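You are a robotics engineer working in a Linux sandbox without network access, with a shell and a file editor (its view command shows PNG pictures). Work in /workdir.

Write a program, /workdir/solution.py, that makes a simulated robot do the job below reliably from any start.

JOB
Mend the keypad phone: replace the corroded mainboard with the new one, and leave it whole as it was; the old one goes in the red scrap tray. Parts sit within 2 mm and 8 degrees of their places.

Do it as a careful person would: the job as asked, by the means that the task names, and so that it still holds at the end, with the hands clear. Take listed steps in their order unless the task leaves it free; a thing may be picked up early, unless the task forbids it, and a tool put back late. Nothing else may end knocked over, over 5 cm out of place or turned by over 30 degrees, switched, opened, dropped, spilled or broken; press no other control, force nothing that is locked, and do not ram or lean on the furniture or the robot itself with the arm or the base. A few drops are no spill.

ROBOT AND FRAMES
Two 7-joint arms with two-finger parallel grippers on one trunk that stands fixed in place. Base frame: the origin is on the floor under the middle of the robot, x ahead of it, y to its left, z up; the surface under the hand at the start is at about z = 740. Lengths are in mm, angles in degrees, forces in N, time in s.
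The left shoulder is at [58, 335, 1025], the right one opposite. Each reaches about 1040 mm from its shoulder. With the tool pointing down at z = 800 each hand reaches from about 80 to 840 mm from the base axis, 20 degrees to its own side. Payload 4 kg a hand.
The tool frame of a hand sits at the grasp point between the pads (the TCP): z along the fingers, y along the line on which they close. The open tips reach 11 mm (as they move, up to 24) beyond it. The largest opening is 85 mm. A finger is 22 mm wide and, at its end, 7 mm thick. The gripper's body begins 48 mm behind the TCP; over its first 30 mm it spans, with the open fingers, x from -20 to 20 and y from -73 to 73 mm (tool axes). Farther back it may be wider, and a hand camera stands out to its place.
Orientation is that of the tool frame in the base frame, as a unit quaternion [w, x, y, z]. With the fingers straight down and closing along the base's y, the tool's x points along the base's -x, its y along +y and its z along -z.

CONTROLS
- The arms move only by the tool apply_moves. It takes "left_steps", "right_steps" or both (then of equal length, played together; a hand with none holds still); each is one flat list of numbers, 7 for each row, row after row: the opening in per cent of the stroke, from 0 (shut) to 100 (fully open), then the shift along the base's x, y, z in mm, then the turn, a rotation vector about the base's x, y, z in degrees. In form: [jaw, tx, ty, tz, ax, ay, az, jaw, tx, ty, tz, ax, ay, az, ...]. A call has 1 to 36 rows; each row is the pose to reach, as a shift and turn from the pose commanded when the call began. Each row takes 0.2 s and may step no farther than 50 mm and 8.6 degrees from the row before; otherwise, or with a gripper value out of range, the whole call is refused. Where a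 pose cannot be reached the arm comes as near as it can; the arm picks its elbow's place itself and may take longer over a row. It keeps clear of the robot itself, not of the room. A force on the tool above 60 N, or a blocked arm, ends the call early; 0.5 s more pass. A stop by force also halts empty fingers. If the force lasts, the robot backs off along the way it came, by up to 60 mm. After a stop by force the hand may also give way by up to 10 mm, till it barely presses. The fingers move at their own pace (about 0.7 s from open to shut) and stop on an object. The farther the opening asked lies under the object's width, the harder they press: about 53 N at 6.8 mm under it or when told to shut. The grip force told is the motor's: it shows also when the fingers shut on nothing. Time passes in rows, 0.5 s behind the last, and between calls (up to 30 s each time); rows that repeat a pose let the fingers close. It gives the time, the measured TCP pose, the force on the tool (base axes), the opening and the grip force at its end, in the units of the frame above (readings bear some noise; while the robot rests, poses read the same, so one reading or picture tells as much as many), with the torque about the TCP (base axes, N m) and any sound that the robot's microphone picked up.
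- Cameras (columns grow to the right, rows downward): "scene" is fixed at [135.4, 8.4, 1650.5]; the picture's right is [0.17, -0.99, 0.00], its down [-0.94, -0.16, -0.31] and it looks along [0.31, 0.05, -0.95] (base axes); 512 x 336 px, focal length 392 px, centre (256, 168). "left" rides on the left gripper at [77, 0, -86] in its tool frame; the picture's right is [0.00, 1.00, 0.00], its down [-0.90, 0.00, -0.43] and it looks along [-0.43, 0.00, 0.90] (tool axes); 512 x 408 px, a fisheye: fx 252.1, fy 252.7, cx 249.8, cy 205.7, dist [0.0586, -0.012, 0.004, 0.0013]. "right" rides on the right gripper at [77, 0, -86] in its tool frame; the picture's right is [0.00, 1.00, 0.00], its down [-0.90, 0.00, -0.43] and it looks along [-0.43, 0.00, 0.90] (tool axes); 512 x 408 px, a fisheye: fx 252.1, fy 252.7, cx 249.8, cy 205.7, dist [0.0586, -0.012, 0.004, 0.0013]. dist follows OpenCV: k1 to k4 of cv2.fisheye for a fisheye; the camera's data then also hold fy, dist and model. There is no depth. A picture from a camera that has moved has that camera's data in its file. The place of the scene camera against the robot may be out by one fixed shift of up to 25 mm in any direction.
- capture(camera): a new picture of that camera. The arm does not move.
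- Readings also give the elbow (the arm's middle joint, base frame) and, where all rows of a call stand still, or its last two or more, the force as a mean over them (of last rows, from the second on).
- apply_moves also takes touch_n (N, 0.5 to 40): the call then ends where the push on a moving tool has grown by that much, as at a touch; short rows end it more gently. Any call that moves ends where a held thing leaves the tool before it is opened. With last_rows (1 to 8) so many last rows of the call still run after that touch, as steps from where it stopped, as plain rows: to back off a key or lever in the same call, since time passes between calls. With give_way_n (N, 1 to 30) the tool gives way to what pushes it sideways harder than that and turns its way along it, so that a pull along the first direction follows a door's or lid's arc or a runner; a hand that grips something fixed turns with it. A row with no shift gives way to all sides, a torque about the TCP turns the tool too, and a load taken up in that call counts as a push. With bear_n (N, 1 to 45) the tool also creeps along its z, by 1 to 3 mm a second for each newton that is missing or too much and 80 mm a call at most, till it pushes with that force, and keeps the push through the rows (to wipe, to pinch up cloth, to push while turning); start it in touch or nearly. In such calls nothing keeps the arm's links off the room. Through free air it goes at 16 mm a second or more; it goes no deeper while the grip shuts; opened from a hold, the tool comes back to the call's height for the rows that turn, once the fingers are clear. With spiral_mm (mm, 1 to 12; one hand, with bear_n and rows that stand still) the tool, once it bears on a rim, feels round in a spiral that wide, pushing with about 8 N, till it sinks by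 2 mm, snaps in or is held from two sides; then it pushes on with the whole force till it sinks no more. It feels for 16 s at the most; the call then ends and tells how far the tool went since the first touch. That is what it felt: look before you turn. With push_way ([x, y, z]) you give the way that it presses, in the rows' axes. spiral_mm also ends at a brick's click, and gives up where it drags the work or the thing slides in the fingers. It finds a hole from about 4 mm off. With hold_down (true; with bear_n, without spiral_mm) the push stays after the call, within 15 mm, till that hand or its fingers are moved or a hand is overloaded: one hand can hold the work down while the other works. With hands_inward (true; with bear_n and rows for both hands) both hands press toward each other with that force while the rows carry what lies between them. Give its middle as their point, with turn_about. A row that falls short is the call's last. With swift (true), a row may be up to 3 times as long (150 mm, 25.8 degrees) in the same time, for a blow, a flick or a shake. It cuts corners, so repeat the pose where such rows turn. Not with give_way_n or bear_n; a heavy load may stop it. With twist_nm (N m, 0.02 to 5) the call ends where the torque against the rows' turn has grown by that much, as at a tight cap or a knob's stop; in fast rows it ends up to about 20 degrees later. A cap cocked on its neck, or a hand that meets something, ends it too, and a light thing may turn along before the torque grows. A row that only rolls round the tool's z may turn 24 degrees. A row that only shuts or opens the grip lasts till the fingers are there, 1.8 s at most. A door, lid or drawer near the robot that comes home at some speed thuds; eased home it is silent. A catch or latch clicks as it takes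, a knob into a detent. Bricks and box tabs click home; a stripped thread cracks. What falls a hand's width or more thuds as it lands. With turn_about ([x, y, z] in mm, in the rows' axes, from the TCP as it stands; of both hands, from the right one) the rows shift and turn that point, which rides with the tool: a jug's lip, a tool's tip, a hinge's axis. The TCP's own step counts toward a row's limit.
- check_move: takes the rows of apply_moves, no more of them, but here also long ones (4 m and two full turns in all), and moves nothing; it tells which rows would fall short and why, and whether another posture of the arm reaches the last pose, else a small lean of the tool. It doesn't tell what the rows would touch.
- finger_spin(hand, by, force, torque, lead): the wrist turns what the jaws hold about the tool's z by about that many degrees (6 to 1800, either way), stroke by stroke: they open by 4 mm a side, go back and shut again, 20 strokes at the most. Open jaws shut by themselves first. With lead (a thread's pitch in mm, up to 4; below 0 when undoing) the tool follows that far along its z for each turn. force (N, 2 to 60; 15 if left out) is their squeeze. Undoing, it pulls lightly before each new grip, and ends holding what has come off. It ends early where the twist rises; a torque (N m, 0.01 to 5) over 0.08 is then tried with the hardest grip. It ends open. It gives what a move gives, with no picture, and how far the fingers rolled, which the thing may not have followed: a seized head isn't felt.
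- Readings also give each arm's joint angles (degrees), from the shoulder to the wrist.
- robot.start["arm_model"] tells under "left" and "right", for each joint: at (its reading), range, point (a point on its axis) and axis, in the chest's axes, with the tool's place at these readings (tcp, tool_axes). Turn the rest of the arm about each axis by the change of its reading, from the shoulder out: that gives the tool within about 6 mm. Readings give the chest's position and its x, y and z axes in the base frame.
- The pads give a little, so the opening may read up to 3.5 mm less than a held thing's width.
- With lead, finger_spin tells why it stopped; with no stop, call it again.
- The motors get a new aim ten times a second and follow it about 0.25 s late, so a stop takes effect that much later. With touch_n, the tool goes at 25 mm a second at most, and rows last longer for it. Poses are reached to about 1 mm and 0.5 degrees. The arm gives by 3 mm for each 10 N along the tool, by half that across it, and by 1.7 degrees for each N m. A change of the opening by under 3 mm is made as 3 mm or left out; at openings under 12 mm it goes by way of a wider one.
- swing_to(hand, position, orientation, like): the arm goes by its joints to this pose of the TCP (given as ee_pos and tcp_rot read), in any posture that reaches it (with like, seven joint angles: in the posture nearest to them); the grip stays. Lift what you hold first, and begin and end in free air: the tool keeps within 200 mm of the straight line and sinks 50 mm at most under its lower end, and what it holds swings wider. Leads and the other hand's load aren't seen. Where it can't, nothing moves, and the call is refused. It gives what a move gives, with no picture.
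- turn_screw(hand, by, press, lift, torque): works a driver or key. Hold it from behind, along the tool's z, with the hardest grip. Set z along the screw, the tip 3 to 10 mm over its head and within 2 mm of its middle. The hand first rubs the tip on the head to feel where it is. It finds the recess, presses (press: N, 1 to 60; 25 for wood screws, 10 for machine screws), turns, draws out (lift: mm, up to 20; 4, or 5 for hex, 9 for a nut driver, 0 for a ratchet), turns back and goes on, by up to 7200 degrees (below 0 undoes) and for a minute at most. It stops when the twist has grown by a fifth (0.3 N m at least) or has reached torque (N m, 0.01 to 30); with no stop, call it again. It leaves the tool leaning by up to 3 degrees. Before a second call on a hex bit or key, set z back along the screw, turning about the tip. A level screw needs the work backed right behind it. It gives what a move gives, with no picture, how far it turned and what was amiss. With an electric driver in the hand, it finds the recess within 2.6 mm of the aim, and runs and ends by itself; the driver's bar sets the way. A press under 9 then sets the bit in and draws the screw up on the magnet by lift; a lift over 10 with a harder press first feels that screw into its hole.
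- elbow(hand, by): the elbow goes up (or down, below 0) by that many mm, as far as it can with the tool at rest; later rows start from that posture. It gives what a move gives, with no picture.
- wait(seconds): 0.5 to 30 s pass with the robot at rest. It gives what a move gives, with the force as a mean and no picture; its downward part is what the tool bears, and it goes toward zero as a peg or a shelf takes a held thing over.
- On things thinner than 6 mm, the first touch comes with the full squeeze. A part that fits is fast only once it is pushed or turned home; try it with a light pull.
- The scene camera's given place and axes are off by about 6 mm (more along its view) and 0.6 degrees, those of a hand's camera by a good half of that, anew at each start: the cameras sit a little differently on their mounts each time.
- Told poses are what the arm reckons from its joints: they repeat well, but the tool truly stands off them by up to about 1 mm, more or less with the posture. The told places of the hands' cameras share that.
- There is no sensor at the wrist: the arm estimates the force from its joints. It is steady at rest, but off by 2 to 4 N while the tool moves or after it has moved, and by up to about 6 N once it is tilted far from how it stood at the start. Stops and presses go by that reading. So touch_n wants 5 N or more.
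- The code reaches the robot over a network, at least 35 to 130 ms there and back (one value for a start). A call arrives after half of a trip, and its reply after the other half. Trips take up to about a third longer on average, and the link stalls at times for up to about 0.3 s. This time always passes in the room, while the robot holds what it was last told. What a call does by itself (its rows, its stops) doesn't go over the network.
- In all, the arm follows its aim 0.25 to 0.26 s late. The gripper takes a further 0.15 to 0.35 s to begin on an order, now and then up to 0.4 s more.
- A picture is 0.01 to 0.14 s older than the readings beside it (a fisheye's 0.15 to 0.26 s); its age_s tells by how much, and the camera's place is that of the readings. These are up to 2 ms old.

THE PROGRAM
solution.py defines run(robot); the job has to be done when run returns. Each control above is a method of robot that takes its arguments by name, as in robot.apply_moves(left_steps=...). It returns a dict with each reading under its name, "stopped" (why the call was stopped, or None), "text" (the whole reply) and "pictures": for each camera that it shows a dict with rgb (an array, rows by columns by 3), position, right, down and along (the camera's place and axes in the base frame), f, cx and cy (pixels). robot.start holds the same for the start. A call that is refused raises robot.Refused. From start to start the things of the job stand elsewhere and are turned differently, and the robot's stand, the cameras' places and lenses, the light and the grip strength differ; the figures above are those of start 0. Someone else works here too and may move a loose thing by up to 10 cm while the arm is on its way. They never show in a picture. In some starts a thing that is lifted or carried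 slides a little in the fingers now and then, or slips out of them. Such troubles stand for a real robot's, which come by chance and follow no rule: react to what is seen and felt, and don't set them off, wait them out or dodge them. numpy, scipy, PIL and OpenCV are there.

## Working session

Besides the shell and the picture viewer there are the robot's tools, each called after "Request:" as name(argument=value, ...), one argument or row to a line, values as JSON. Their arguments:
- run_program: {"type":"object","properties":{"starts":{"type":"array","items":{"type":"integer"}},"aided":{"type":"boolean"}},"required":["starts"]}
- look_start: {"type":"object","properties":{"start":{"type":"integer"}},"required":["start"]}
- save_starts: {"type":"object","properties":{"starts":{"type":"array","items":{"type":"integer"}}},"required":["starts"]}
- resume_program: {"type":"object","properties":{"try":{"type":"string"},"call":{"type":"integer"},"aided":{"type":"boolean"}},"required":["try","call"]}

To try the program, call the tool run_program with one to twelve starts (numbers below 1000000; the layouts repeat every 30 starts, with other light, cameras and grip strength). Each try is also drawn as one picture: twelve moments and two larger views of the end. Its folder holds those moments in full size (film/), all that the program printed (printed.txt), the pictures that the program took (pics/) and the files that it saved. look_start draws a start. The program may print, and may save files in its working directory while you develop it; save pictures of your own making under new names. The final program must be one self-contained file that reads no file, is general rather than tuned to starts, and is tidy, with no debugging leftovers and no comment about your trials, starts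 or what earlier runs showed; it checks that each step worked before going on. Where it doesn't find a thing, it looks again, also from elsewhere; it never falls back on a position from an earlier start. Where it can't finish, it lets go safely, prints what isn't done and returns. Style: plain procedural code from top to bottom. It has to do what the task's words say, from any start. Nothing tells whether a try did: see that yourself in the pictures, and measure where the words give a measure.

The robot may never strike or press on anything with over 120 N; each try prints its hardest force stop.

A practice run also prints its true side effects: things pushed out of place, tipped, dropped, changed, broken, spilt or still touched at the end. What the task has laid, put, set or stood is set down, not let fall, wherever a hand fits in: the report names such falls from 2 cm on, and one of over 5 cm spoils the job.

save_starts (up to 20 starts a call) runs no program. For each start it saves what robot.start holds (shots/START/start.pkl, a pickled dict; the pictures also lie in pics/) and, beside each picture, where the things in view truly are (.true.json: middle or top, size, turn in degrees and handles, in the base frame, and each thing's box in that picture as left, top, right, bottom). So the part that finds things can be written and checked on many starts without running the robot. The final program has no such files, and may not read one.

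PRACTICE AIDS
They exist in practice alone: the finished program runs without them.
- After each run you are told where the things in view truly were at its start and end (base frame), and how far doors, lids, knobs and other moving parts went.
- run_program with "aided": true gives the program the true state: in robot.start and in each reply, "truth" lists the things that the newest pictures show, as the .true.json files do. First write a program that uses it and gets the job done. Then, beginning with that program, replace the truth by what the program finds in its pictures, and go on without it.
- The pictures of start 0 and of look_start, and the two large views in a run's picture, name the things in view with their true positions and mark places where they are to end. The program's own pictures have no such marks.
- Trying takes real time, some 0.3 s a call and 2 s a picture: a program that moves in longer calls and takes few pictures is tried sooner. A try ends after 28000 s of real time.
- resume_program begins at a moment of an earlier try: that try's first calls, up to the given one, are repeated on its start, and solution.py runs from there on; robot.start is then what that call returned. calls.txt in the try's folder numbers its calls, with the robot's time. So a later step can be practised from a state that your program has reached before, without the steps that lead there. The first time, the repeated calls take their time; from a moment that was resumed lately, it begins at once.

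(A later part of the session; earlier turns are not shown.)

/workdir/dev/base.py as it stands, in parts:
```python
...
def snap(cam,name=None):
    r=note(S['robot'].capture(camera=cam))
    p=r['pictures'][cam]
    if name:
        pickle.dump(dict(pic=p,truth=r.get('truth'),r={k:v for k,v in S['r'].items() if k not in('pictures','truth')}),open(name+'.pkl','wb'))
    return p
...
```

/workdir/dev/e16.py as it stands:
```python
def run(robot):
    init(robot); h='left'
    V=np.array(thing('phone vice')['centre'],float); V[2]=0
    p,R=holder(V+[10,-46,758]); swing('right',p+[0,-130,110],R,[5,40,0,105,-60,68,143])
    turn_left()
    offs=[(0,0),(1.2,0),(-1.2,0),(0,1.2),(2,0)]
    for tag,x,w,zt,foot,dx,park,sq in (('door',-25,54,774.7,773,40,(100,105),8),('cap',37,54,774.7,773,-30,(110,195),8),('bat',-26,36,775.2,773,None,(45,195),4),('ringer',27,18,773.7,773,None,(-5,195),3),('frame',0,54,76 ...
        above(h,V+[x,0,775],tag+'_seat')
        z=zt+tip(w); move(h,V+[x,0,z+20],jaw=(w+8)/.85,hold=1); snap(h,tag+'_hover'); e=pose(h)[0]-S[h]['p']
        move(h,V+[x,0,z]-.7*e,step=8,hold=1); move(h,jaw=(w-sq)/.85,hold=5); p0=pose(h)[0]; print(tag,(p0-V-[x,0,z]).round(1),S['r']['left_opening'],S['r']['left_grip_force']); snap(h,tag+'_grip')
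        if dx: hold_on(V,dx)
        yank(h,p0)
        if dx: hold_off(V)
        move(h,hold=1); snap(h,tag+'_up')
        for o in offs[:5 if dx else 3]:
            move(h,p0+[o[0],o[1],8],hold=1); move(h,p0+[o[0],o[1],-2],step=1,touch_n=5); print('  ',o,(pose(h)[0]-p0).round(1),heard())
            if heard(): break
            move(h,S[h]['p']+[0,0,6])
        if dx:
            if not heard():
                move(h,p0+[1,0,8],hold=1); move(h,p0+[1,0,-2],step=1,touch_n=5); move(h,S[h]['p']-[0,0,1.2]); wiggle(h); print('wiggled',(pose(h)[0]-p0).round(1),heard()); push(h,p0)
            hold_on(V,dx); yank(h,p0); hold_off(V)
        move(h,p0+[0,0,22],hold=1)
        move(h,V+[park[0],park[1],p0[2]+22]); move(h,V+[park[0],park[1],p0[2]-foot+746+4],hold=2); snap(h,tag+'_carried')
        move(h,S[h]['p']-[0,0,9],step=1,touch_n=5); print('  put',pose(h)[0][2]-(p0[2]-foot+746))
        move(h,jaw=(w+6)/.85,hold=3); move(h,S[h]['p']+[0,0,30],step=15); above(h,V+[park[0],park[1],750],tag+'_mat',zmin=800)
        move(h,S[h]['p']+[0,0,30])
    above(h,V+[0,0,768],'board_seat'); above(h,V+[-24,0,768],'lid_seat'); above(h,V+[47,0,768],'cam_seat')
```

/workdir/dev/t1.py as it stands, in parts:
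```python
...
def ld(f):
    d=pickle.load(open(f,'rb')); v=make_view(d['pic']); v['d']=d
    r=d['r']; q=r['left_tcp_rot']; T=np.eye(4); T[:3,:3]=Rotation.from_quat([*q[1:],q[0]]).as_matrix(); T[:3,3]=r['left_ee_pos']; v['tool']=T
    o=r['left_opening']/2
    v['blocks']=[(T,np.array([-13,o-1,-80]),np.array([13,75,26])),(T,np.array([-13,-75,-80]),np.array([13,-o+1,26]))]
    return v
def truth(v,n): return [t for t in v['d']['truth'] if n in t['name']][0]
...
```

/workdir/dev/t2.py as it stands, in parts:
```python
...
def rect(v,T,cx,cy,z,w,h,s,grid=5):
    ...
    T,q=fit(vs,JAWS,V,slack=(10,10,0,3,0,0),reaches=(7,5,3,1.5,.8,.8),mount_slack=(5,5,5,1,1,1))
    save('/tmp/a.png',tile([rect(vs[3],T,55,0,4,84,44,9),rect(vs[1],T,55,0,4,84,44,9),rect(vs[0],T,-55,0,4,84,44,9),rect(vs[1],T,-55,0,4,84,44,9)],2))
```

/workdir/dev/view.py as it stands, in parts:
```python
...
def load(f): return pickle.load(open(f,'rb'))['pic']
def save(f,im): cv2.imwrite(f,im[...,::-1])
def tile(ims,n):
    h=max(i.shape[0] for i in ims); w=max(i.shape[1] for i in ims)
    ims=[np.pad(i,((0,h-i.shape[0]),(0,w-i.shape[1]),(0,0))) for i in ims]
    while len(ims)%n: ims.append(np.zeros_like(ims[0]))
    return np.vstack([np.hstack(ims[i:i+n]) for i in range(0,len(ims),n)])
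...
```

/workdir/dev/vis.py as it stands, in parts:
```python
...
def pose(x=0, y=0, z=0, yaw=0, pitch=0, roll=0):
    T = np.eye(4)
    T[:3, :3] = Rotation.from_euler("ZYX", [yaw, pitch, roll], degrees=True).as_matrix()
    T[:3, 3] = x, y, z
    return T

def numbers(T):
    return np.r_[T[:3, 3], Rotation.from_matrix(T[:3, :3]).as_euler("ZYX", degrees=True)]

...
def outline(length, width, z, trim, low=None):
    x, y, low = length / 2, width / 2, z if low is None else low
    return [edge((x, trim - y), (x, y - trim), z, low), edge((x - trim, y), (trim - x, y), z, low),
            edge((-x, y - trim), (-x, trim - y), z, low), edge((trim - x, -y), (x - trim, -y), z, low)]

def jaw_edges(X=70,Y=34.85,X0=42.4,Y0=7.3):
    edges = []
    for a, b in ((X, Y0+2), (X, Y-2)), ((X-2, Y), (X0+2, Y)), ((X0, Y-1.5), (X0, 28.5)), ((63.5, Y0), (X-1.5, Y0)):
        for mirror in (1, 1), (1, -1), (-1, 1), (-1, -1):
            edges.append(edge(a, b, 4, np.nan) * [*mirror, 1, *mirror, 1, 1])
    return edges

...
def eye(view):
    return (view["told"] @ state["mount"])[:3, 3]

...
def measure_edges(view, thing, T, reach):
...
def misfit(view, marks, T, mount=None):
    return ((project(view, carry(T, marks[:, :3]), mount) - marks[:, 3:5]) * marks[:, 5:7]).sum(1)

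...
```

```bash
cd /workdir; cat > dev/t3.py <<'E'
import sys; sys.path.insert(0,'dev')
from t2 import *
def shape(views,T,L,W,z,trim,hue,low=np.nan,reaches=(3,2,1.2,1.2)):
    x=np.array([0,0,0,0,0,0.])  # dL,dW,dz,x,y,yaw
    for reach in reaches:
        Tx=T@pose(x[3],x[4],0,x[5]); th=dict(edges=outline(L+x[0],W+x[1],z+x[2],trim,low if low is None else low),hue=hue)
        ms=[measure_edges(v,th,Tx,reach) for v in views]; x0=x.copy()
        def f(x):
            o=[]
            for v,m in zip(views,ms):
                m=m.copy(); g=m[:,8].astype(int); d=x-x0
                m[:,0]+=np.array([1,0,-1,0])[g]*d[0]/2; m[:,1]+=np.array([0,1,0,-1])[g]*d[1]/2; m[:,2]+=d[2]
                o.append(misfit(v,m,T@pose(x[3],x[4],0,x[5]))*m[:,7])
            return np.concatenate(o+[x*.02])
        r=least_squares(f,x,loss='cauchy',f_scale=.4*reach); x=r.x
    return x+[L,W,z,0,0,0], np.median(np.abs(r.fun))
JAWS=dict(edges=jaw_edges(),hue=YELLOW)
def calib(s,run='022'):
    state['mount']=np.eye(4) if s!=9 else pose(3,-4,-9)
    vs=[ld(f'runs/{run}_start{s}/cal{k}.pkl') for k in range(5)]
    c=truth(vs[0],'vice')['centre']; V=pose(c[0],c[1],758)
    for v in vs: v['blocks'].append((V,np.array([-64,-29,0]),np.array([64,29,25])))
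    use=[vs[i] for i in (0,2,3,4)]
    T,q=fit(use,JAWS,V,slack=(10,10,0,3,0,0),reaches=(7,5,3,1.5,.8,.8),mount_slack=(5,5,5,1,1,1))
    return vs,use,T,V,q
if __name__=='__main__':
  for s in (2,3,5,9,16,22,27,41):
    vs,use,T,V,q=calib(s)
    print(s,'V',numbers(inv(V)@T)[[0,1,3]],'mount',numbers(state['mount']),'q %.2f'%q,[round(float(np.median(np.abs(r))),2) for r in state['res']])
    print('    plate',*shape(vs,T,156,104,0,3,PALE),*shape(vs,T,156,104,0,3,DARK))
    for v in vs: v['blocks'].pop()
    print('    top',*shape(vs,T,124,54,24,8,BLUE))
    print('    board',*shape(vs+[ld(f'runs/022_start{s}/look0.pkl')],T@pose(55,-115),112,46,-2,2,GREEN,None))
E
python3 dev/t3.py
```

```text
2 V [ 0.38 -0.8   0.08] mount [ 0.57  1.87 -4.2  -0.3   0.22  0.12] q 1.00 [0.06, 0.11, 0.06, 0.07]
    plate [154.23 102.08   0.59  -0.19   0.    -0.1 ] 0.12795446424776027 [159.18 106.99  -0.77  -0.39  -0.09  -0.  ] 0.2029581429389773
    top [124.38  54.36  25.09  -0.09   0.01  -0.02] 0.10887891120855203
    board [112.84  46.88  -0.31  -0.07  -0.17  -0.05] 0.11685319001253792
3 V [0.23 0.51 0.11] mount [-1.01  3.54 -2.29  0.26  0.33 -0.11] q 1.00 [0.09, 0.06, 0.07, 0.09]
    plate [154.72 102.57   1.12  -0.02   0.01  -0.01] 0.16342842558860465 [158.27 106.5    0.3   -0.24  -0.06  -0.04] 0.11425492138038998
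    top [124.96  54.56  25.22  -0.14   0.01   0.01] 0.10190576812905261
    board [112.17  46.48   1.17   0.15   0.15  -0.01] 0.148710945696842
5 V [-1.03  0.8   0.1 ] mount [-1.14 -0.45  0.43  0.19  0.46  0.31] q 0.96 [0.06, 0.07, 0.07, 0.1]
    plate [154.8  102.49   0.49  -0.22  -0.    -0.08] 0.22266108548943914 [158.64 106.47  -0.6   -0.41  -0.04  -0.03] 0.18081501632631894
    top [125.12  54.61  24.5   -0.17  -0.02  -0.03] 0.11518228628899557
    board [112.35  46.48   0.52   0.26   0.02   0.01] 0.1536056621925568
9 V [-1.76 -0.56 -0.16] mount [ 3.41 -4.15 -9.69  0.17 -0.04  0.17] q 0.94 [0.05, 0.09, 0.08, 0.07]
    plate [151.71 100.29   5.24   1.1    0.02  -0.04] 0.0945180429428834 [156.07 104.94   3.74   0.99   0.06   0.06] 0.065409677978499
    top [122.05  53.46  28.78   1.18  -0.09   0.06] 0.12770616578061442
    board [111.86  46.42   1.22   0.79   0.6    0.05] 0.12758380232299932
16 V [-0.76 -0.28  0.23] mount [-2.16  1.03  3.84  0.28  0.32 -0.47] q 0.96 [0.07, 0.08, 0.08, 0.1]
    plate [154.51 102.34   0.17  -0.01  -0.05  -0.03] 0.1600501270874758 [157.83 105.6    0.18  -0.25  -0.06  -0.02] 0.16122106350182344
    top [124.62  54.44  24.37  -0.04  -0.    -0.02] 0.11357878623218243
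    board [112.19  46.56  -0.07  -0.14  -0.24  -0.03] 0.16598993635279924
22 V [ 0.41 -0.15  0.35] mount [ 0.7   2.72 -2.39 -0.14  0.13 -0.12] q 1.00 [0.07, 0.12, 0.08, 0.12]
    plate [154.68 102.55   0.67   0.09   0.1   -0.05] 0.17478007650919192 [159.   107.02  -0.84  -0.25   0.08  -0.08] 0.1187493677338995
    top [125.35  54.71  24.56  -0.09   0.01  -0.03] 0.12313900880670792
    board [113.11  46.64   0.45   0.13  -0.16  -0.08] 0.1441054155079422
27 V [-0.09 -0.08  0.3 ] mount [-3.67  3.36 -0.32  0.18  0.21 -0.36] q 1.00 [0.07, 0.06, 0.08, 0.09]
    plate [154.72 102.62  -0.96   0.04   0.    -0.04] 0.12134726390114384 [160.27 108.11  -2.42  -0.36  -0.15  -0.04] 0.07411281043065772
    top [124.49  54.52  24.27  -0.03   0.01  -0.06] 0.1406045786918193
    board [113.01  47.1   -1.33  -0.11  -0.29   0.01] 0.10825583696758703
41 V [-1.12  0.1  -0.34] mount [ 0.77  0.6  -2.44  0.04  0.02  0.34] q 0.99 [0.13, 0.14, 0.07, 0.11]
    plate [154.87 102.35   0.57   0.12  -0.02  -0.09] 0.18017115074687476 [158.62 106.49  -0.3   -0.42   0.    -0.04] 0.1081435293537484
    top [124.97  54.69  24.19  -0.02  -0.05  -0.  ] 0.1273309095823888
    board [112.67  46.56   0.26   0.65  -0.24  -0.11] 0.20714948692961407
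```

```bash
cd /workdir; sed -i 's/def jaw_edges(X=70,Y=34.85,X0=42.4,Y0=7.3)/def jaw_edges(X=69.85,Y=34.75,X0=42.4,Y0=7.35)/; s/edge(a, b, 4, np.nan)/edge(a, b, 3, np.nan)/' dev/vis.py; cat > /tmp/t.py <<'E'
import sys; sys.path.insert(0,'dev')
from t2 import *
import glob
def show(f,name,z,w,c=None):
    v=ld(f)
    c=c or truth(v,name)['centre']; im=rect(v,pose(c[0],c[1],z),0,0,0,w,w,250/w,grid=100)
    e=eye(v)-[c[0],c[1],z]; cv2.putText(im,f.split('/')[1][:11]+' %.0f %.0f %.0f'%tuple(e),(2,245),0,.4,(255,0,0)); return im
A='runs/019_start7/';B='runs/020_start7/';C='runs/021_start4/'
ims=[show(f,'small',749.7,30) for f in (A+'cam_put.pkl',B+'cam_look.pkl',B+'new_done.pkl',A+'empty.pkl') if f!=A+'empty.pkl']
ims+=[show(f,'small',770.7,30) for f in (A+'lid_up.pkl',C+'board_seat.pkl',C+'cam_seat.pkl') if 'board_seat' not in f]+[show(A+'cam_up.pkl','small',782.7,30)]
ims+=[show(f,'shield',749.6,50) for f in (A+'lid_put.pkl',B+'lid_look.pkl',B+'lid_hover.pkl')]+[show(f,'shield',770.6,50) for f in (B+'lid_done.pkl',C+'board_seat.pkl',C+'cam_seat.pkl')]
ims+=[show(f,'ringer',751.5,40) for f in (C+'frame_mat.pkl',C+'ringer_mat.pkl',C+'frame_carried.pkl',C+'frame_hover.pkl')]+[show(C+'ringer_seat.pkl','ringer',778.5,40),show(C+'ringer_hover.pkl','ringer',778.5,40)]
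save('/tmp/a.png',tile(ims,6))
E
python3 /tmp/t.py
```

```text
Traceback (most recent call last):
  File "/tmp/t.py", line 12, in <module>
    ims+=[show(f,'ringer',751.5,40) for f in (C+'frame_mat.pkl',C+'ringer_mat.pkl',C+'frame_carried.pkl',C+'frame_hover.pkl')]+[show(C+'ringer_seat.pkl','ringer',778.5,40),show(C+'ringer_hover.pkl','ringer',778.5,40)]
          ~~~~^^^^^^^^^^^^^^^^^^^^^
  File "/tmp/t.py", line 6, in show
    c=c or truth(v,name)['centre']; im=rect(v,pose(c[0],c[1],z),0,0,0,w,w,250/w,grid=100)
           ~~~~~^^^^^^^^
  File "/workdir/dev/t1.py", line 10, in truth
    def truth(v,n): return [t for t in v['d']['truth'] if n in t['name']][0]
                           ~~~~~~~~~~~~~~~~~~~~~~~~~~~~~~~~~~~~~~~~~~~~~~^^^
IndexError: list index out of range
```

View /tmp/a.png

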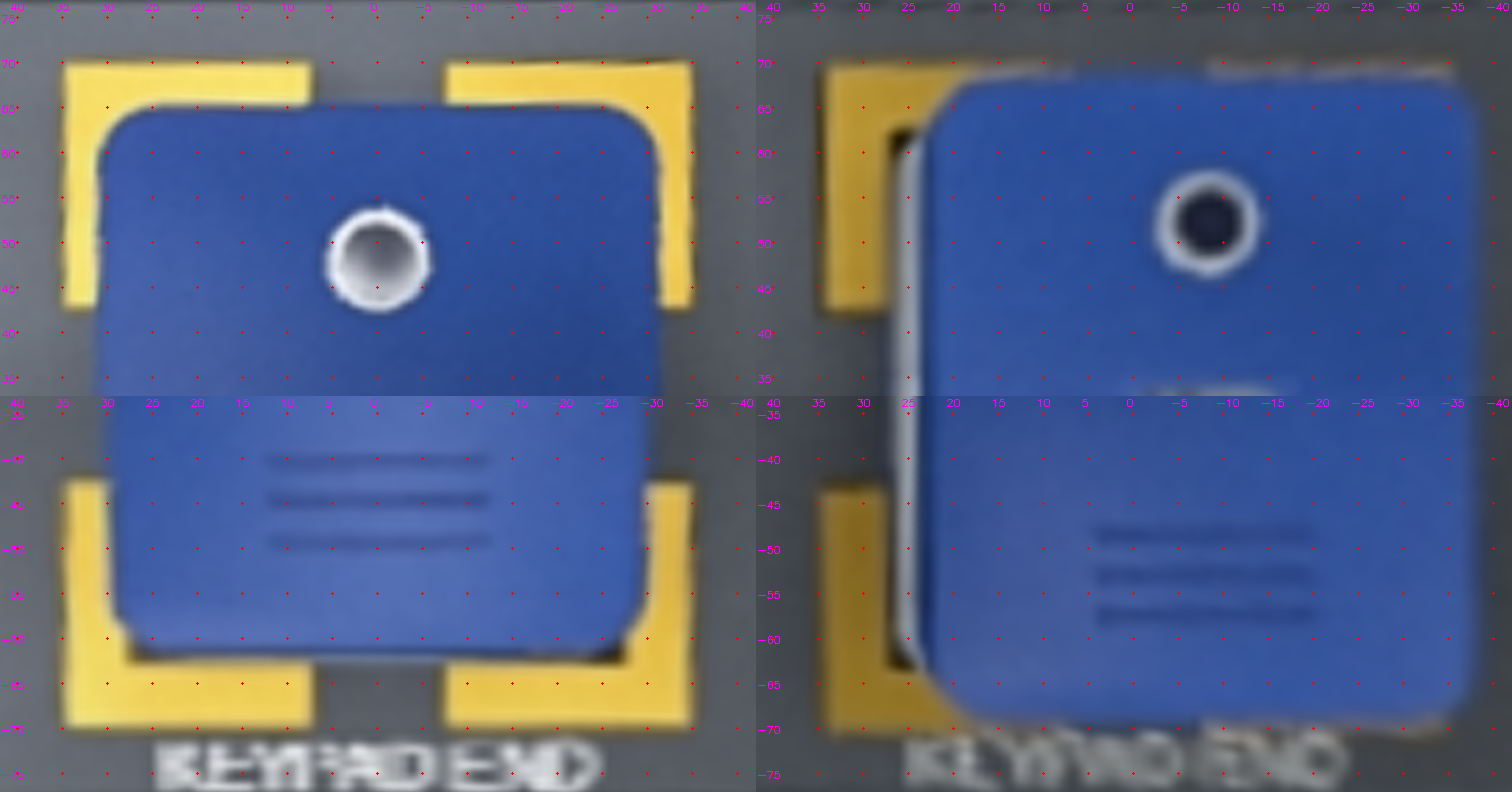

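```bash
cd /workdir; sed -i "s/show(f,'ringer',751.5,40) for f/show(f,'ringer',751.5,40,(376,312)) for f/" /tmp/t.py; python3 /tmp/t.py
```

```text
(no output)
```

View /tmp/a.png

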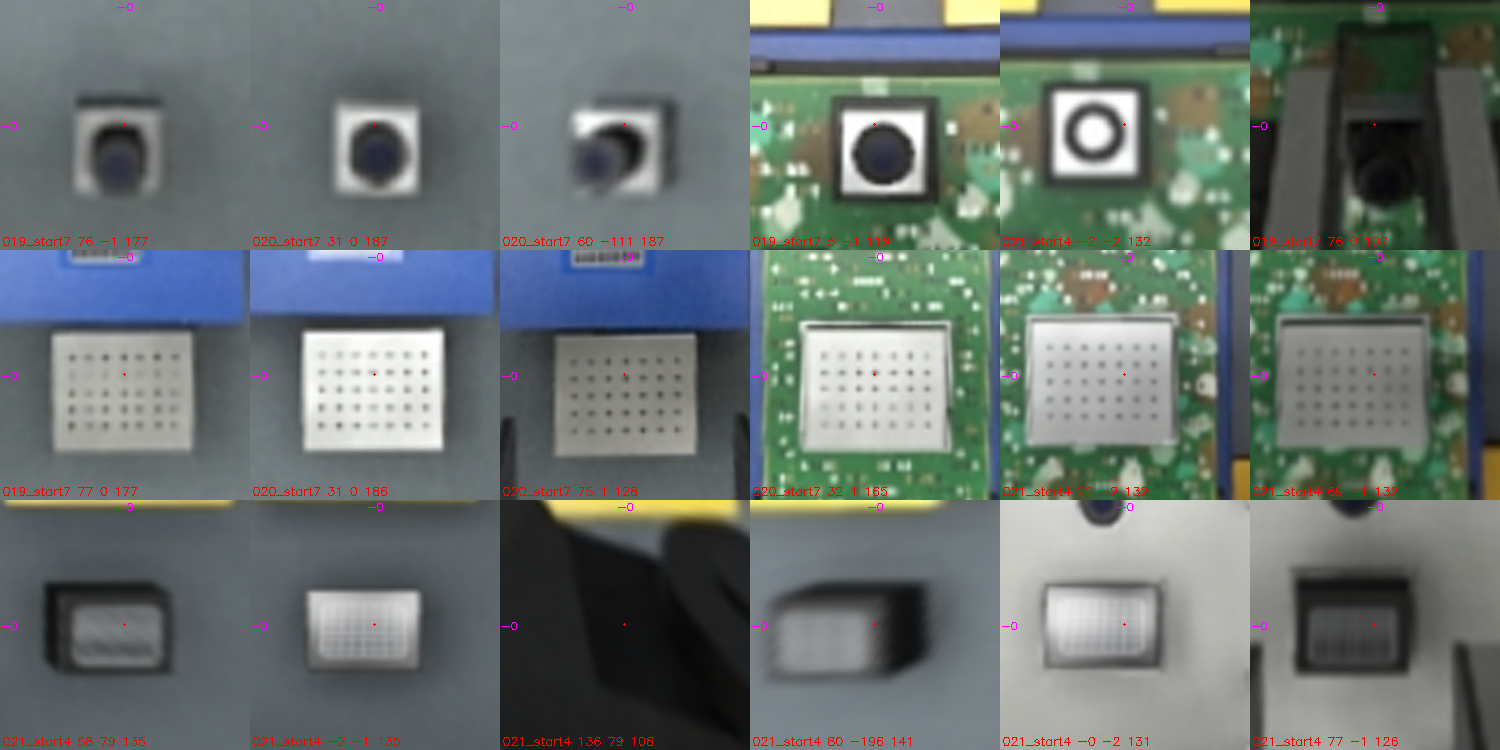

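```bash
cd /workdir; cat > dev/main.py <<'E'
"""Replace the corroded mainboard of the keypad phone that lies in the vice.

The left hand handles every part and measures it with its own camera; the right hand holds the vice down while
snapped parts are pulled off. Poses are 4 x 4 matrices (mm). A part's origin is the middle of its foot and the
vice's is the middle of its plate; their x runs from the keypad end to the camera end of the phone.
"""
import cv2
import numpy as np
from numpy.linalg import inv, norm
from scipy.optimize import least_squares
from scipy.spatial.transform import Rotation


class GiveUp(Exception):
    """The job cannot be carried on."""


# ---------------------------------------------------------------------------------------------------- geometry

def pose(x=0, y=0, z=0, yaw=0, pitch=0, roll=0):
    T = np.eye(4)
    T[:3, :3] = Rotation.from_euler("ZYX", [yaw, pitch, roll], degrees=True).as_matrix()
    T[:3, 3] = x, y, z
    return T


def numbers(T):
    """x, y, z, yaw, pitch and roll of a pose."""
    return np.r_[T[:3, 3], Rotation.from_matrix(T[:3, :3]).as_euler("ZYX", degrees=True)]


def apply(T, points):
    return np.asarray(points) @ T[:3, :3].T + T[:3, 3]


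def edge(a, b, z, near_z):
    """Points along an edge that has the thing on its left: x, y, z, outward normal, and the height at which
    the edge shows when its side faces the camera (NaN where it is of no use then)."""
    a, b = np.array(a, float), np.array(b, float)
    count = max(5, int(norm(b - a) / 2))
    out = np.array([b[1] - a[1], a[0] - b[0], 0]) / norm(b - a)
    return np.c_[np.linspace(a, b, count), np.tile([z, *out, near_z], (count, 1))]


def outline(length, width, z, corner, near_z=None):
    x, y, near_z = length / 2, width / 2, z if near_z is None else near_z
    return [edge((x, corner - y), (x, y - corner), z, near_z), edge((x - corner, y), (corner - x, y), z, near_z),
            edge((-x, y - corner), (-x, corner - y), z, near_z), edge((corner - x, -y), (x - corner, -y), z, near_z)]


# ------------------------------------------------------------------------------------------------------ things

# Colour weights under which a thing is brighter than what lies around it.
BLUE, YELLOW, GREEN, RED = (-.5, -.5, 1), (.5, .5, -1), (0, 1, -1), (1, -.5, -.5)
PALE, DARK = (.33, .33, .33), (-.33, -.33, -.33)

MAT, PAD, TRAY_FLOOR = -12, -4, -8      # heights over the vice's plate
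CARRY = 29                              # height of a carried part's foot over the plate


def thing(size, hue, corner, ahead=40, near_z=None, **more):
    """ahead is how far beyond the thing the camera stands for a view that has contrast but no glare."""
    return {"size": size, "hue": hue, "ahead": ahead, "edges": outline(*size, corner, near_z), **more}


# seat: x and z in the vice; tips: height of the fingertips over the part's foot; spot: its place on the mat;
# hold_at: x at which the vice is held down to pull off a snapped part; press_at: x at which that is pressed home.
THINGS = {
    "battery cover": thing((73.8, 54, 8), BLUE, 8, seat=(-25.1, 15), tips=1.8, spot=(100, 105), hold_at=40,
                           press_at=0),
    "camera cover": thing((49.8, 54, 8), BLUE, 8, seat=(37.1, 15), tips=1.8, spot=(110, 195), hold_at=-30,
                          press_at=0),
    "battery": thing((56, 36, 6), YELLOW, 2, ahead=50, seat=(-26, 15), tips=1.2, spot=(42, 195)),
    "ringer": thing((13, 18, 5.5), DARK, 1.5, ahead=65, near_z=0, seat=(27, 15), tips=.7, spot=(-12, 195)),
    "mid frame": thing((124, 54, 10), PALE, 8, seat=(0, 5), tips=3, spot=(55, 275), hold_at=40, press_at=-12),
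    "shield lid": thing((24, 28, 3.6), PALE, 1.5, ahead=22, seat=(-24, 9), tips=.4, spot=(35, 105), on_board=True),
    "small camera": thing((10, 10, 3.7), PALE, 1, ahead=16, seat=(47, 9), tips=.4, spot=(-5, 105), on_board=True),
    "old board": thing((112, 46, 1.6), GREEN, 3, seat=(0, 7.4), tips=-2.3),
    "new board": thing((112, 46, 1.6), GREEN, 3, seat=(0, 7.4), tips=-2.7),
    "tray": thing((156, 96, 14), RED, 10),
    "phone": thing((124, 54, 23.4), BLUE, 8, near_z=np.nan),
    "vice": thing((139.7, 69.5, 3), YELLOW, 0, ahead=35),
}
# The small camera's black barrel, and the outer edges of the vice's four yellow jaws.
THINGS["small camera"]["edges"] += [rows * [1, 1, 1, -1, -1, 1, 1] for rows in outline(7, 7, 8, 2.3, 3.7)]
THINGS["vice"]["edges"] = [edge(a, b, 3, np.nan) * [sx, sy, 1, sx, sy, 1, 1] for sx in (1, -1) for sy in (1, -1)
                           for a, b in (((69.85, 9.5), (69.85, 32.5)), ((67.5, 34.75), (44.5, 34.75)))]

TAKE_APART = ["battery cover", "camera cover", "battery", "ringer", "mid frame", "shield lid", "small camera"]
BUILD_UP = ["new board", "small camera", "shield lid", "mid frame", "ringer", "battery", "camera cover",
            "battery cover"]

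state = {}      # the robot, its last readings, each hand's aim and opening, the camera's mount, what is held
where = {}      # the pose in which each thing was last seen or left


# -------------------------------------------------------------------------------------------------------- arms

FINGERS_DOWN = pose(roll=180)           # the hand camera is then on the far side, looking back
CAMERA_OUT, CAMERA_UP = 77, 86
STROKE = 85


def tip_reach(opening):
    """How far the fingertips stand beyond the TCP; they move on an arc."""
    return np.sqrt(57.15 ** 2 - (opening / 2 - 5) ** 2) - 32.8


def tool(hand="left"):
    T = pose(*state["readings"][hand + "_ee_pos"])
    T[:3, :3] = Rotation.from_quat(np.roll(state["readings"][hand + "_tcp_rot"], -1)).as_matrix()
    return T


def opening():
    return state["readings"]["left_opening"]


def tip_height():
    return tool()[2, 3] - tip_reach(opening())


def heard(sound):
    return any(line.startswith("heard") and sound in line for line in state["readings"]["text"].splitlines())


def play(hand, steps, **options):
    """Run rows of shift and turn with the hand's present opening. Tells whether the call was stopped."""
    rows = np.c_[np.full(len(steps), min(100, state[hand + " jaw"] / STROKE * 100)), steps]
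    state["readings"] = state["robot"].apply_moves(**{hand + "_steps": rows.ravel().tolist()}, **options)
    return bool(state["readings"]["stopped"])


def move(goal, hand="left", jaw=None, step=40, rest=1, **options):
    """Go straight to a pose. Tells whether the hand got there without being stopped."""
    aim = state[hand + " aim"]
    if jaw is not None:
        state[hand + " jaw"] = jaw
    way = np.r_[goal[:3, 3] - aim[:3, 3], Rotation.from_matrix(goal[:3, :3] @ aim[:3, :3].T).as_rotvec(degrees=True)]
    count = int(max(norm(way[:3]) / step, norm(way[3:]) / 8)) + 1
    share = np.r_[np.arange(1, count + 1) / count, np.ones(rest)]
    for first in range(0, len(share), 36):
        stopped = play(hand, np.outer(share[first:first + 36] - first / count * (first < count) - (first >= count), way),
                       **options)
        if stopped:
            break
    # The joints stick a little, so only half of a small miss is taken for a lasting offset.
    now = tool(hand)
    arrived = not stopped and norm(now[:3, 3] - goal[:3, 3]) < 3
    state[hand + " aim"] = pose(*(now[:3, 3] - goal[:3, 3]) / 2) @ goal if arrived else now
    return arrived


def settle(goal):
    """Go to a pose close by and correct what is left over."""
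    for _ in range(4):
        move(goal, step=10)
        miss = np.abs(tool()[:3, 3] - goal[:3, 3])
        if miss[:2].max() < .55 and miss[2] < .25:
            break


def nudge(up):
    """Shift the left hand's aim up or down; in contact the arm's springiness turns that into a force."""
    count = int(abs(up) / 2) + 1
    stopped = play("left", np.outer(np.r_[1:count + 1, count] / count, [0, 0, up, 0, 0, 0]))
    state["left aim"] = tool() if stopped else pose(z=up) @ state["left aim"]


def feel_down(depth):
    """Lower the left hand slowly. Tells whether it touched something."""
    move(pose(z=-depth) @ state["left aim"], step=1, touch_n=6)
    return bool(state["readings"]["stopped"])


def set_fingers(width):
    state["left jaw"] = width
    play("left", np.zeros((4, 6)))


def travel(goal, jaw=None):
    """Go up, across and down to a pose, clear of everything on the bench, and come to rest there."""
    aim, held = state["left aim"], state["held"]
    lowest = CARRY + (state["grip"][2, 3] if held else 8 + tip_reach(min(opening(), jaw or STROKE)))
    lowest += where["vice"][2, 3]
    step = 25 if held else 45
    if aim[2, 3] < lowest - 2:
        move(pose(z=lowest - aim[2, 3]) @ aim, step=10, rest=0)
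    if goal[2, 3] < lowest - 2:
        move(pose(z=lowest - goal[2, 3]) @ goal, jaw=jaw, step=step)
        step = 10
    return move(goal, jaw=jaw, step=step, rest=2)


def swing_right(goal, like):
    turn = np.roll(Rotation.from_matrix(goal[:3, :3]).as_quat(), 1)
    state["readings"] = state["robot"].swing_to(hand="right", position=goal[:3, 3].tolist(),
                                                orientation=turn.tolist(), like=like)
    state["right aim"] = tool("right")


def holding_pose(x):
    """The right hand leaning away from the left, a corner of its shut fingertips on the vice's plate."""
    return where["vice"] @ pose(x, -46, yaw=105 if x > 0 else 90, pitch=-55, roll=180) @ pose(11, 0, -tip_reach(0))


def hold_vice(x):
    goal = holding_pose(x)
    move(pose(0, -35, 25) @ goal, "right", jaw=0)
    move(pose(z=3) @ goal, "right", step=15)
    play("right", np.zeros((8, 6)), bear_n=15, push_way=[0, .1, -1], hold_down=True)
    state["right aim"] = tool("right")


def let_vice_go():
    move(pose(0, -10, 20) @ tool("right"), "right", step=10)
    move(pose(0, -110, 110) @ holding_pose(10), "right")


# ------------------------------------------------------------------------------------------------------ vision

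def make_view(picture):
    told = np.eye(4)
    told[:3] = np.c_[picture["right"], picture["down"], picture["along"], picture["position"]]
    rgb = cv2.GaussianBlur(picture["rgb"].astype(np.float32), (0, 0), .5)
    return dict(picture, told=told, rgb=rgb, blocks=[])


def box(T, size, margin):
    half = np.array(size[:2]) / 2 + margin
    return T, np.r_[-half, 0], np.r_[half, size[2] + margin]


def take_view():
    """A picture of the left camera, with boxes round the fingers and the palm, which hide part of it."""
    view = make_view(state["robot"].capture(camera="left")["pictures"]["left"])
    gap, end = opening() / 2, tip_reach(opening()) + 1
    view["blocks"] = [(tool(), (-13, gap, -60), (13, gap + 12, end)), (tool(), (-13, -gap - 12, -60), (13, -gap, end)),
                      (tool(), (-20, gap, -60), (20, 75, -10)), (tool(), (-20, -75, -60), (20, -gap, -10)),
                      (tool(), (-40, -75, -100), (40, 75, -42))]
    return view


def camera(view):
    return view["told"] @ state["mount"]


def project(view, points):
    x, y, z = np.moveaxis(apply(inv(camera(view)), points), -1, 0)
    if view.get("model") == "fisheye":
        radius = np.hypot(x, y) + 1e-9
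        angle = np.arctan2(radius, z)
        scale = angle * np.polyval([*view["dist"][::-1], 1], angle ** 2) / radius
    else:
        scale = 1 / z
    return np.stack([view["cx"] + view["f"] * scale * x, view["cy"] + view.get("fy", view["f"]) * scale * y], -1)


def shade(view, points, hue):
    u, v = np.moveaxis(project(view, points).astype(np.float32), -1, 0)
    return cv2.remap(view["rgb"], u, v, cv2.INTER_CUBIC, borderMode=cv2.BORDER_REPLICATE) @ np.float32(hue)


def in_sight(view, points, blocks=()):
    u, v = np.moveaxis(project(view, points), -1, 0)
    rows, columns = view["rgb"].shape[:2]
    clear = (u > 3) & (u < columns - 4) & (v > 3) & (v < rows - 4) & (np.hypot(u - view["cx"], v - view["cy"]) < 258)
    for T, low, high in [*view["blocks"], *blocks]:
        start = apply(inv(T), points)
        way = apply(inv(T), camera(view)[:3, 3]) - start + 1e-9
        a, b = (low - start) / way, (high - start) / way
        clear &= np.maximum(np.minimum(a, b).max(-1), 0) >= np.minimum(np.maximum(a, b).min(-1), 1)
    return clear


def pixel_size(view, T):
    return norm(camera(view)[:3, 3] - T[:3, 3]) / view["f"]


def search(view, name, around, radius, turn):
    """Slide a thing's outline over the picture, on the level of a pose and within a radius and a turn of it.
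    Gives the best few (score, pose), the score running from 0 to 1."""
    model = THINGS[name]
    length, width, top = model["size"]
    cell = max(pixel_size(view, around), length / 80)
    inner = int(radius / cell)
    half = inner + int(np.hypot(length, width) / 2 / cell) + 4
    axis = np.arange(-half, half + 1) * cell
    points = apply(around, np.stack(np.broadcast_arrays(axis[None, :], axis[:, None], top), -1))
    layers = np.dstack([shade(view, points, model["hue"]), in_sight(view, points)]).astype(np.float32)
    stride = min(8, 200 / length)
    best, yaws = np.zeros((2, 2 * inner + 1, 2 * inner + 1), np.float32)
    for yaw in np.arange(-int(turn / stride), int(turn / stride) + 1) * stride:
        turned = cv2.warpAffine(layers, cv2.getRotationMatrix2D((half, half), yaw, 1), layers.shape[:2])
        slope = [cv2.Sobel(turned[..., 0], cv2.CV_32F, 1 - k, k) / 4 for k in (0, 1)]
        power = slope[0] ** 2 + slope[1] ** 2 + 25
        sides = []
        for rows in model["edges"]:
            fall = np.maximum(0, -float(rows[0, 3]) * slope[0] - float(rows[0, 4]) * slope[1])
            match = np.where(turned[..., 1] > .99, fall ** 2 / power, .5)
            corners = np.rint(rows[:, :2] / cell).astype(int) + half - inner
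            sides.append(np.mean([match[y:y + len(best), x:x + len(best)] for x, y in corners], 0))
        score = cv2.warpAffine(np.mean(sides, 0) - np.std(sides, 0) / 2,
                               cv2.getRotationMatrix2D((inner, inner), -yaw, 1), best.shape)
        yaws[score > best] = yaw
        best = np.maximum(best, score)
    found = []
    for _ in range(3):
        _, score, _, (x, y) = cv2.minMaxLoc(best)
        found.append((score, around @ pose((x - inner) * cell, (y - inner) * cell, yaw=yaws[y, x])))
        cv2.circle(best, (x, y), int(width / cell), 0, -1)
    return found


def find_edges(view, name, T, reach):
    """Look for the thing's edges within reach (mm) of where the pose puts them. Gives for each edge in sight its
    points, the pixels where they show, the direction across the edge there, and whether they do show."""
    model = THINGS[name]
    blocks = [box(T, THINGS["phone"]["size"], .5)] if name == "vice" else []
    offsets = np.arange(-reach, reach + .01, .05)
    marks = []
    for rows in model["edges"]:
        points, out = rows[:, :3].copy(), T[:3, :3] @ rows[0, 3:6]
        ray = camera(view)[:3, 3] - apply(T, points[0])
        if ray @ out > .05 * ray[2]:
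            points[:, 2] = rows[0, 6]
        if np.isnan(points[0, 2]):
            continue
        points = points[in_sight(view, apply(T, points) + [[out], [-out / 2]], blocks).all(0)]
        if len(points) < 4:
            continue
        lines = apply(T, points)[:, None] + offsets[:, None] * out
        span = .6 * pixel_size(view, T) * out
        fall = shade(view, lines - span, model["hue"]) - shade(view, lines + span, model["hue"])
        fall = cv2.blur(fall, (5, 3), borderType=cv2.BORDER_REPLICATE)
        peak = np.argmax(fall * (1 - .3 * (offsets / reach) ** 2), 1)
        at = lines[np.arange(len(peak)), peak]
        pixels = project(view, at)
        across = (project(view, at + np.cross(T[:3, 2], out)) - pixels)[:, ::-1] * [1, -1]
        shows = (fall.max(1) > 3) & (peak > 0) & (peak < len(offsets) - 1)
        marks.append((view, points, pixels, across / norm(across, axis=1)[:, None], shows))
    return marks


def misfits(marks, T):
    return [((project(view, apply(T, points)) - pixels) * across).sum(1) * shows
            for view, points, pixels, across, shows in marks]


def fit(views, name, guess, slack=(5, 5, 0, 5, 0, 0), reaches=(2.5, 1.3, .9), mount_slack=(0, 0, 0, 0, 0, 0)):
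    """Fit a thing's pose (and, if it has slack, the camera's mount) to its edges in the pictures.
    Gives the pose and how well all its edges agree with it, from 0 to 1."""
    slack, mount = np.array([*slack, *mount_slack], float), state["mount"]

    def adopt(values):
        change = slack.copy()
        change[slack > 0] *= values
        state["mount"] = mount @ pose(*change[6:])
        return guess @ pose(*change[:6])

    values, T = np.zeros(np.count_nonzero(slack)), guess
    for reach in reaches:
        marks = [mark for view in views for mark in find_edges(view, name, T, reach)]
        if len(marks) < 3:
            return T, 0
        values = least_squares(lambda v: np.concatenate(misfits(marks, adopt(v)) + [v]), values, loss="cauchy",
                               f_scale=reach / 2, max_nfev=15).x
        T = adopt(values)
    shares = [np.mean((np.abs(misfit) < .8) & mark[4]) for misfit, mark in zip(misfits(marks, T), marks)]
    return T, np.mean(shares) - np.std(shares)
E
cat > dev/off.py <<'E'
import sys,pickle,glob; sys.path.insert(0,'dev')
import main; from main import *
from view import save,tile
np.set_printoptions(precision=2,suppress=True,linewidth=200)
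state['mount']=np.eye(4)
class Fake:
    def capture(s,camera): return {'pictures':{'left':s.pic}}
state['robot']=Fake()
def ld(f):
    d=pickle.load(open(f,'rb')); state['robot'].pic=d['pic']; state['readings']=d['r']; v=take_view(); v['d']=d; v['tool']=tool(); return v
def truth(v,n): return [t for t in v['d']['truth'] if n in t['name']][0]
def rect(v,T,cx,cy,z,w,h,s,name=None):
    a=cx+h/2-(np.arange(int(h*s))+.5)/s; b=cy+w/2-(np.arange(int(w*s))+.5)/s
    P=apply(T,np.stack(np.broadcast_arrays(a[:,None],b[None,:],z),-1))
    im=np.clip(np.dstack([shade(v,P,e) for e in np.eye(3)]),0,255).astype(np.uint8)
    if name:
        for r in np.vstack(THINGS[name]['edges']): cv2.circle(im,(int((cy+w/2-r[1])*s-.5),int((cx+h/2-r[0])*s-.5)),1,(255,0,0),-1)
    return im
def calib(vs):
    state['mount']=np.eye(4)
    c=truth(vs[0],'vice')['centre']; V=pose(c[0],c[1],758)
    sc,T=search(vs[0],'phone',V@pose(20,-15),45,10)[0]
    T,q=fit(vs,'phone',T,(10,10,0,3,0,0),(14,7,3,1.5,.9),(5,5,8,1,1,1)); m1=numbers(state['mount']); T1=T
    T,q2=fit(vs,'vice',T,(3,3,0,1,0,0),(2,1,.9),(2,2,2,.5,.5,.5))
    return T,V,sc,q,q2,m1,T1
E
cat > /tmp/t.py <<'E'
import sys; sys.path.insert(0,'dev')
from off import *
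import time
for s in (2,3,5,9,16,22,27,41):
    t=time.time()
    vs=[ld(f'runs/022_start{s}/cal{k}.pkl') for k in (0,2,3,4)]
    T,V,sc,q,q2,m1,T1=calib(vs)
    print(s,'%.2f %.2f %.2f'%(sc,q,q2),numbers(inv(V)@T1)[[0,1,3]],numbers(inv(V)@T)[[0,1,3]],m1,numbers(state['mount']),'%.1f'%(time.time()-t))
    print('     phone rel',numbers(inv(T)@fit(vs,'phone',T,(5,5,5,5,0,0))[0])[:4],'single',[numbers(inv(T)@fit([v],'vice',T)[0])[[0,1,3]] for v in vs])
E
python3 /tmp/t.py
```

```text
2 0.98 1.00 0.78 [-0.03 -0.8   0.12] [ 0.29 -0.79  0.15] [ 0.5   2.24 -1.37 -0.35  0.26  0.39] [ 0.51  1.69 -2.64 -0.37  0.25  0.23] 0.9
     phone rel [ 0.07  0.01  0.9  -0.02] single [array([ 0.01, -0.01, -0.03]), array([-0.61,  0.01,  0.01]), array([ 0.08, -0.01,  0.01]), array([0.32, 0.02, 0.04])]
3 0.99 1.00 0.80 [-0.01  0.49  0.16] [0.14 0.53 0.11] [-0.98  2.95  1.01  0.24  0.35  0.01] [-1.06  3.09 -0.71  0.26  0.34 -0.06] 1.1
     phone rel [0.18 0.01 1.53 0.05] single [array([0.03, 0.02, 0.02]), array([-0.01,  0.01,  0.01]), array([-0.01, -0.  , -0.01]), array([ 0.04,  0.01, -0.01])]
5 0.97 1.00 0.78 [-1.31  0.73  0.04] [-1.06  0.81  0.09] [-0.89 -0.58  3.26  0.19  0.41  0.45] [-1.1  -0.93  1.84  0.19  0.45  0.32] 1.0
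     phone rel [ 0.17 -0.02  1.13 -0.04] single [array([0.03, 0.  , 0.03]), array([-0.22,  0.02,  0.02]), array([ 0.07, -0.01, -0.01]), array([ 0.15, -0.02,  0.06])]
9 0.99 0.29 0.14 [ 5.49 -0.58 -0.07] [ 5.49 -0.57 -0.15] [ 3.18  0.39 -4.36  0.2  -0.02  0.72] [ 3.34  0.57 -6.11  0.14 -0.02  0.44] 1.2
     phone rel [-0.25 -0.07  1.57  0.11] single [array([ 0.02, -0.  ,  0.03]), array([-0.02,  0.08,  0.01]), array([-0.01, -0.01,  0.02]), array([-0.  , -0.01, -0.11])]
16 0.98 1.00 0.80 [-0.9  -0.31  0.17] [-0.78 -0.3   0.22] [-2.01  0.71  5.94  0.3   0.3  -0.37] [-2.15  0.43  5.14  0.28  0.33 -0.5 ] 1.0
     phone rel [ 0.08  0.04  0.68 -0.02] single [array([0.  , 0.01, 0.04]), array([-0.07,  0.03, -0.03]), array([0.04, 0.  , 0.  ]), array([-0.12, -0.  ,  0.01])]
22 0.99 1.00 0.81 [ 0.32 -0.17  0.35] [ 0.33 -0.13  0.33] [ 0.74  1.6   0.82 -0.16  0.11 -0.17] [ 0.72  2.11 -0.79 -0.12  0.11 -0.12] 1.1
     phone rel [ 0.27 -0.04  1.48 -0.02] single [array([ 0.06, -0.02, -0.06]), array([-0.33, -0.02,  0.02]), array([ 0.1 , -0.02, -0.02]), array([ 0.15, -0.02,  0.06])]
27 0.99 1.00 0.80 [-0.51 -0.16  0.2 ] [-0.13 -0.12  0.27] [-3.47  3.82  1.97  0.23  0.2  -0.14] [-3.57  2.99  1.24  0.21  0.19 -0.3 ] 1.0
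     phone rel [ 0.09  0.02  0.21 -0.02] single [array([ 0.01,  0.  , -0.08]), array([0.03, 0.01, 0.02]), array([-0.06, -0.01,  0.04]), array([-0.04, -0.03, -0.02])]
41 0.98 1.00 0.95 [-1.29  0.1  -0.27] [-1.18  0.15 -0.3 ] [ 0.71 -1.33  0.48 -0.03  0.04 -0.04] [ 0.65 -0.14 -1.05 -0.    0.05  0.27] 0.9
     phone rel [ 0.33 -0.05  1.27  0.01] single [array([ 0.09, -0.  , -0.04]), array([-0.55, -0.01, -0.05]), array([ 0.09, -0.  ,  0.01]), array([-0.06, -0.02,  0.06])]
```

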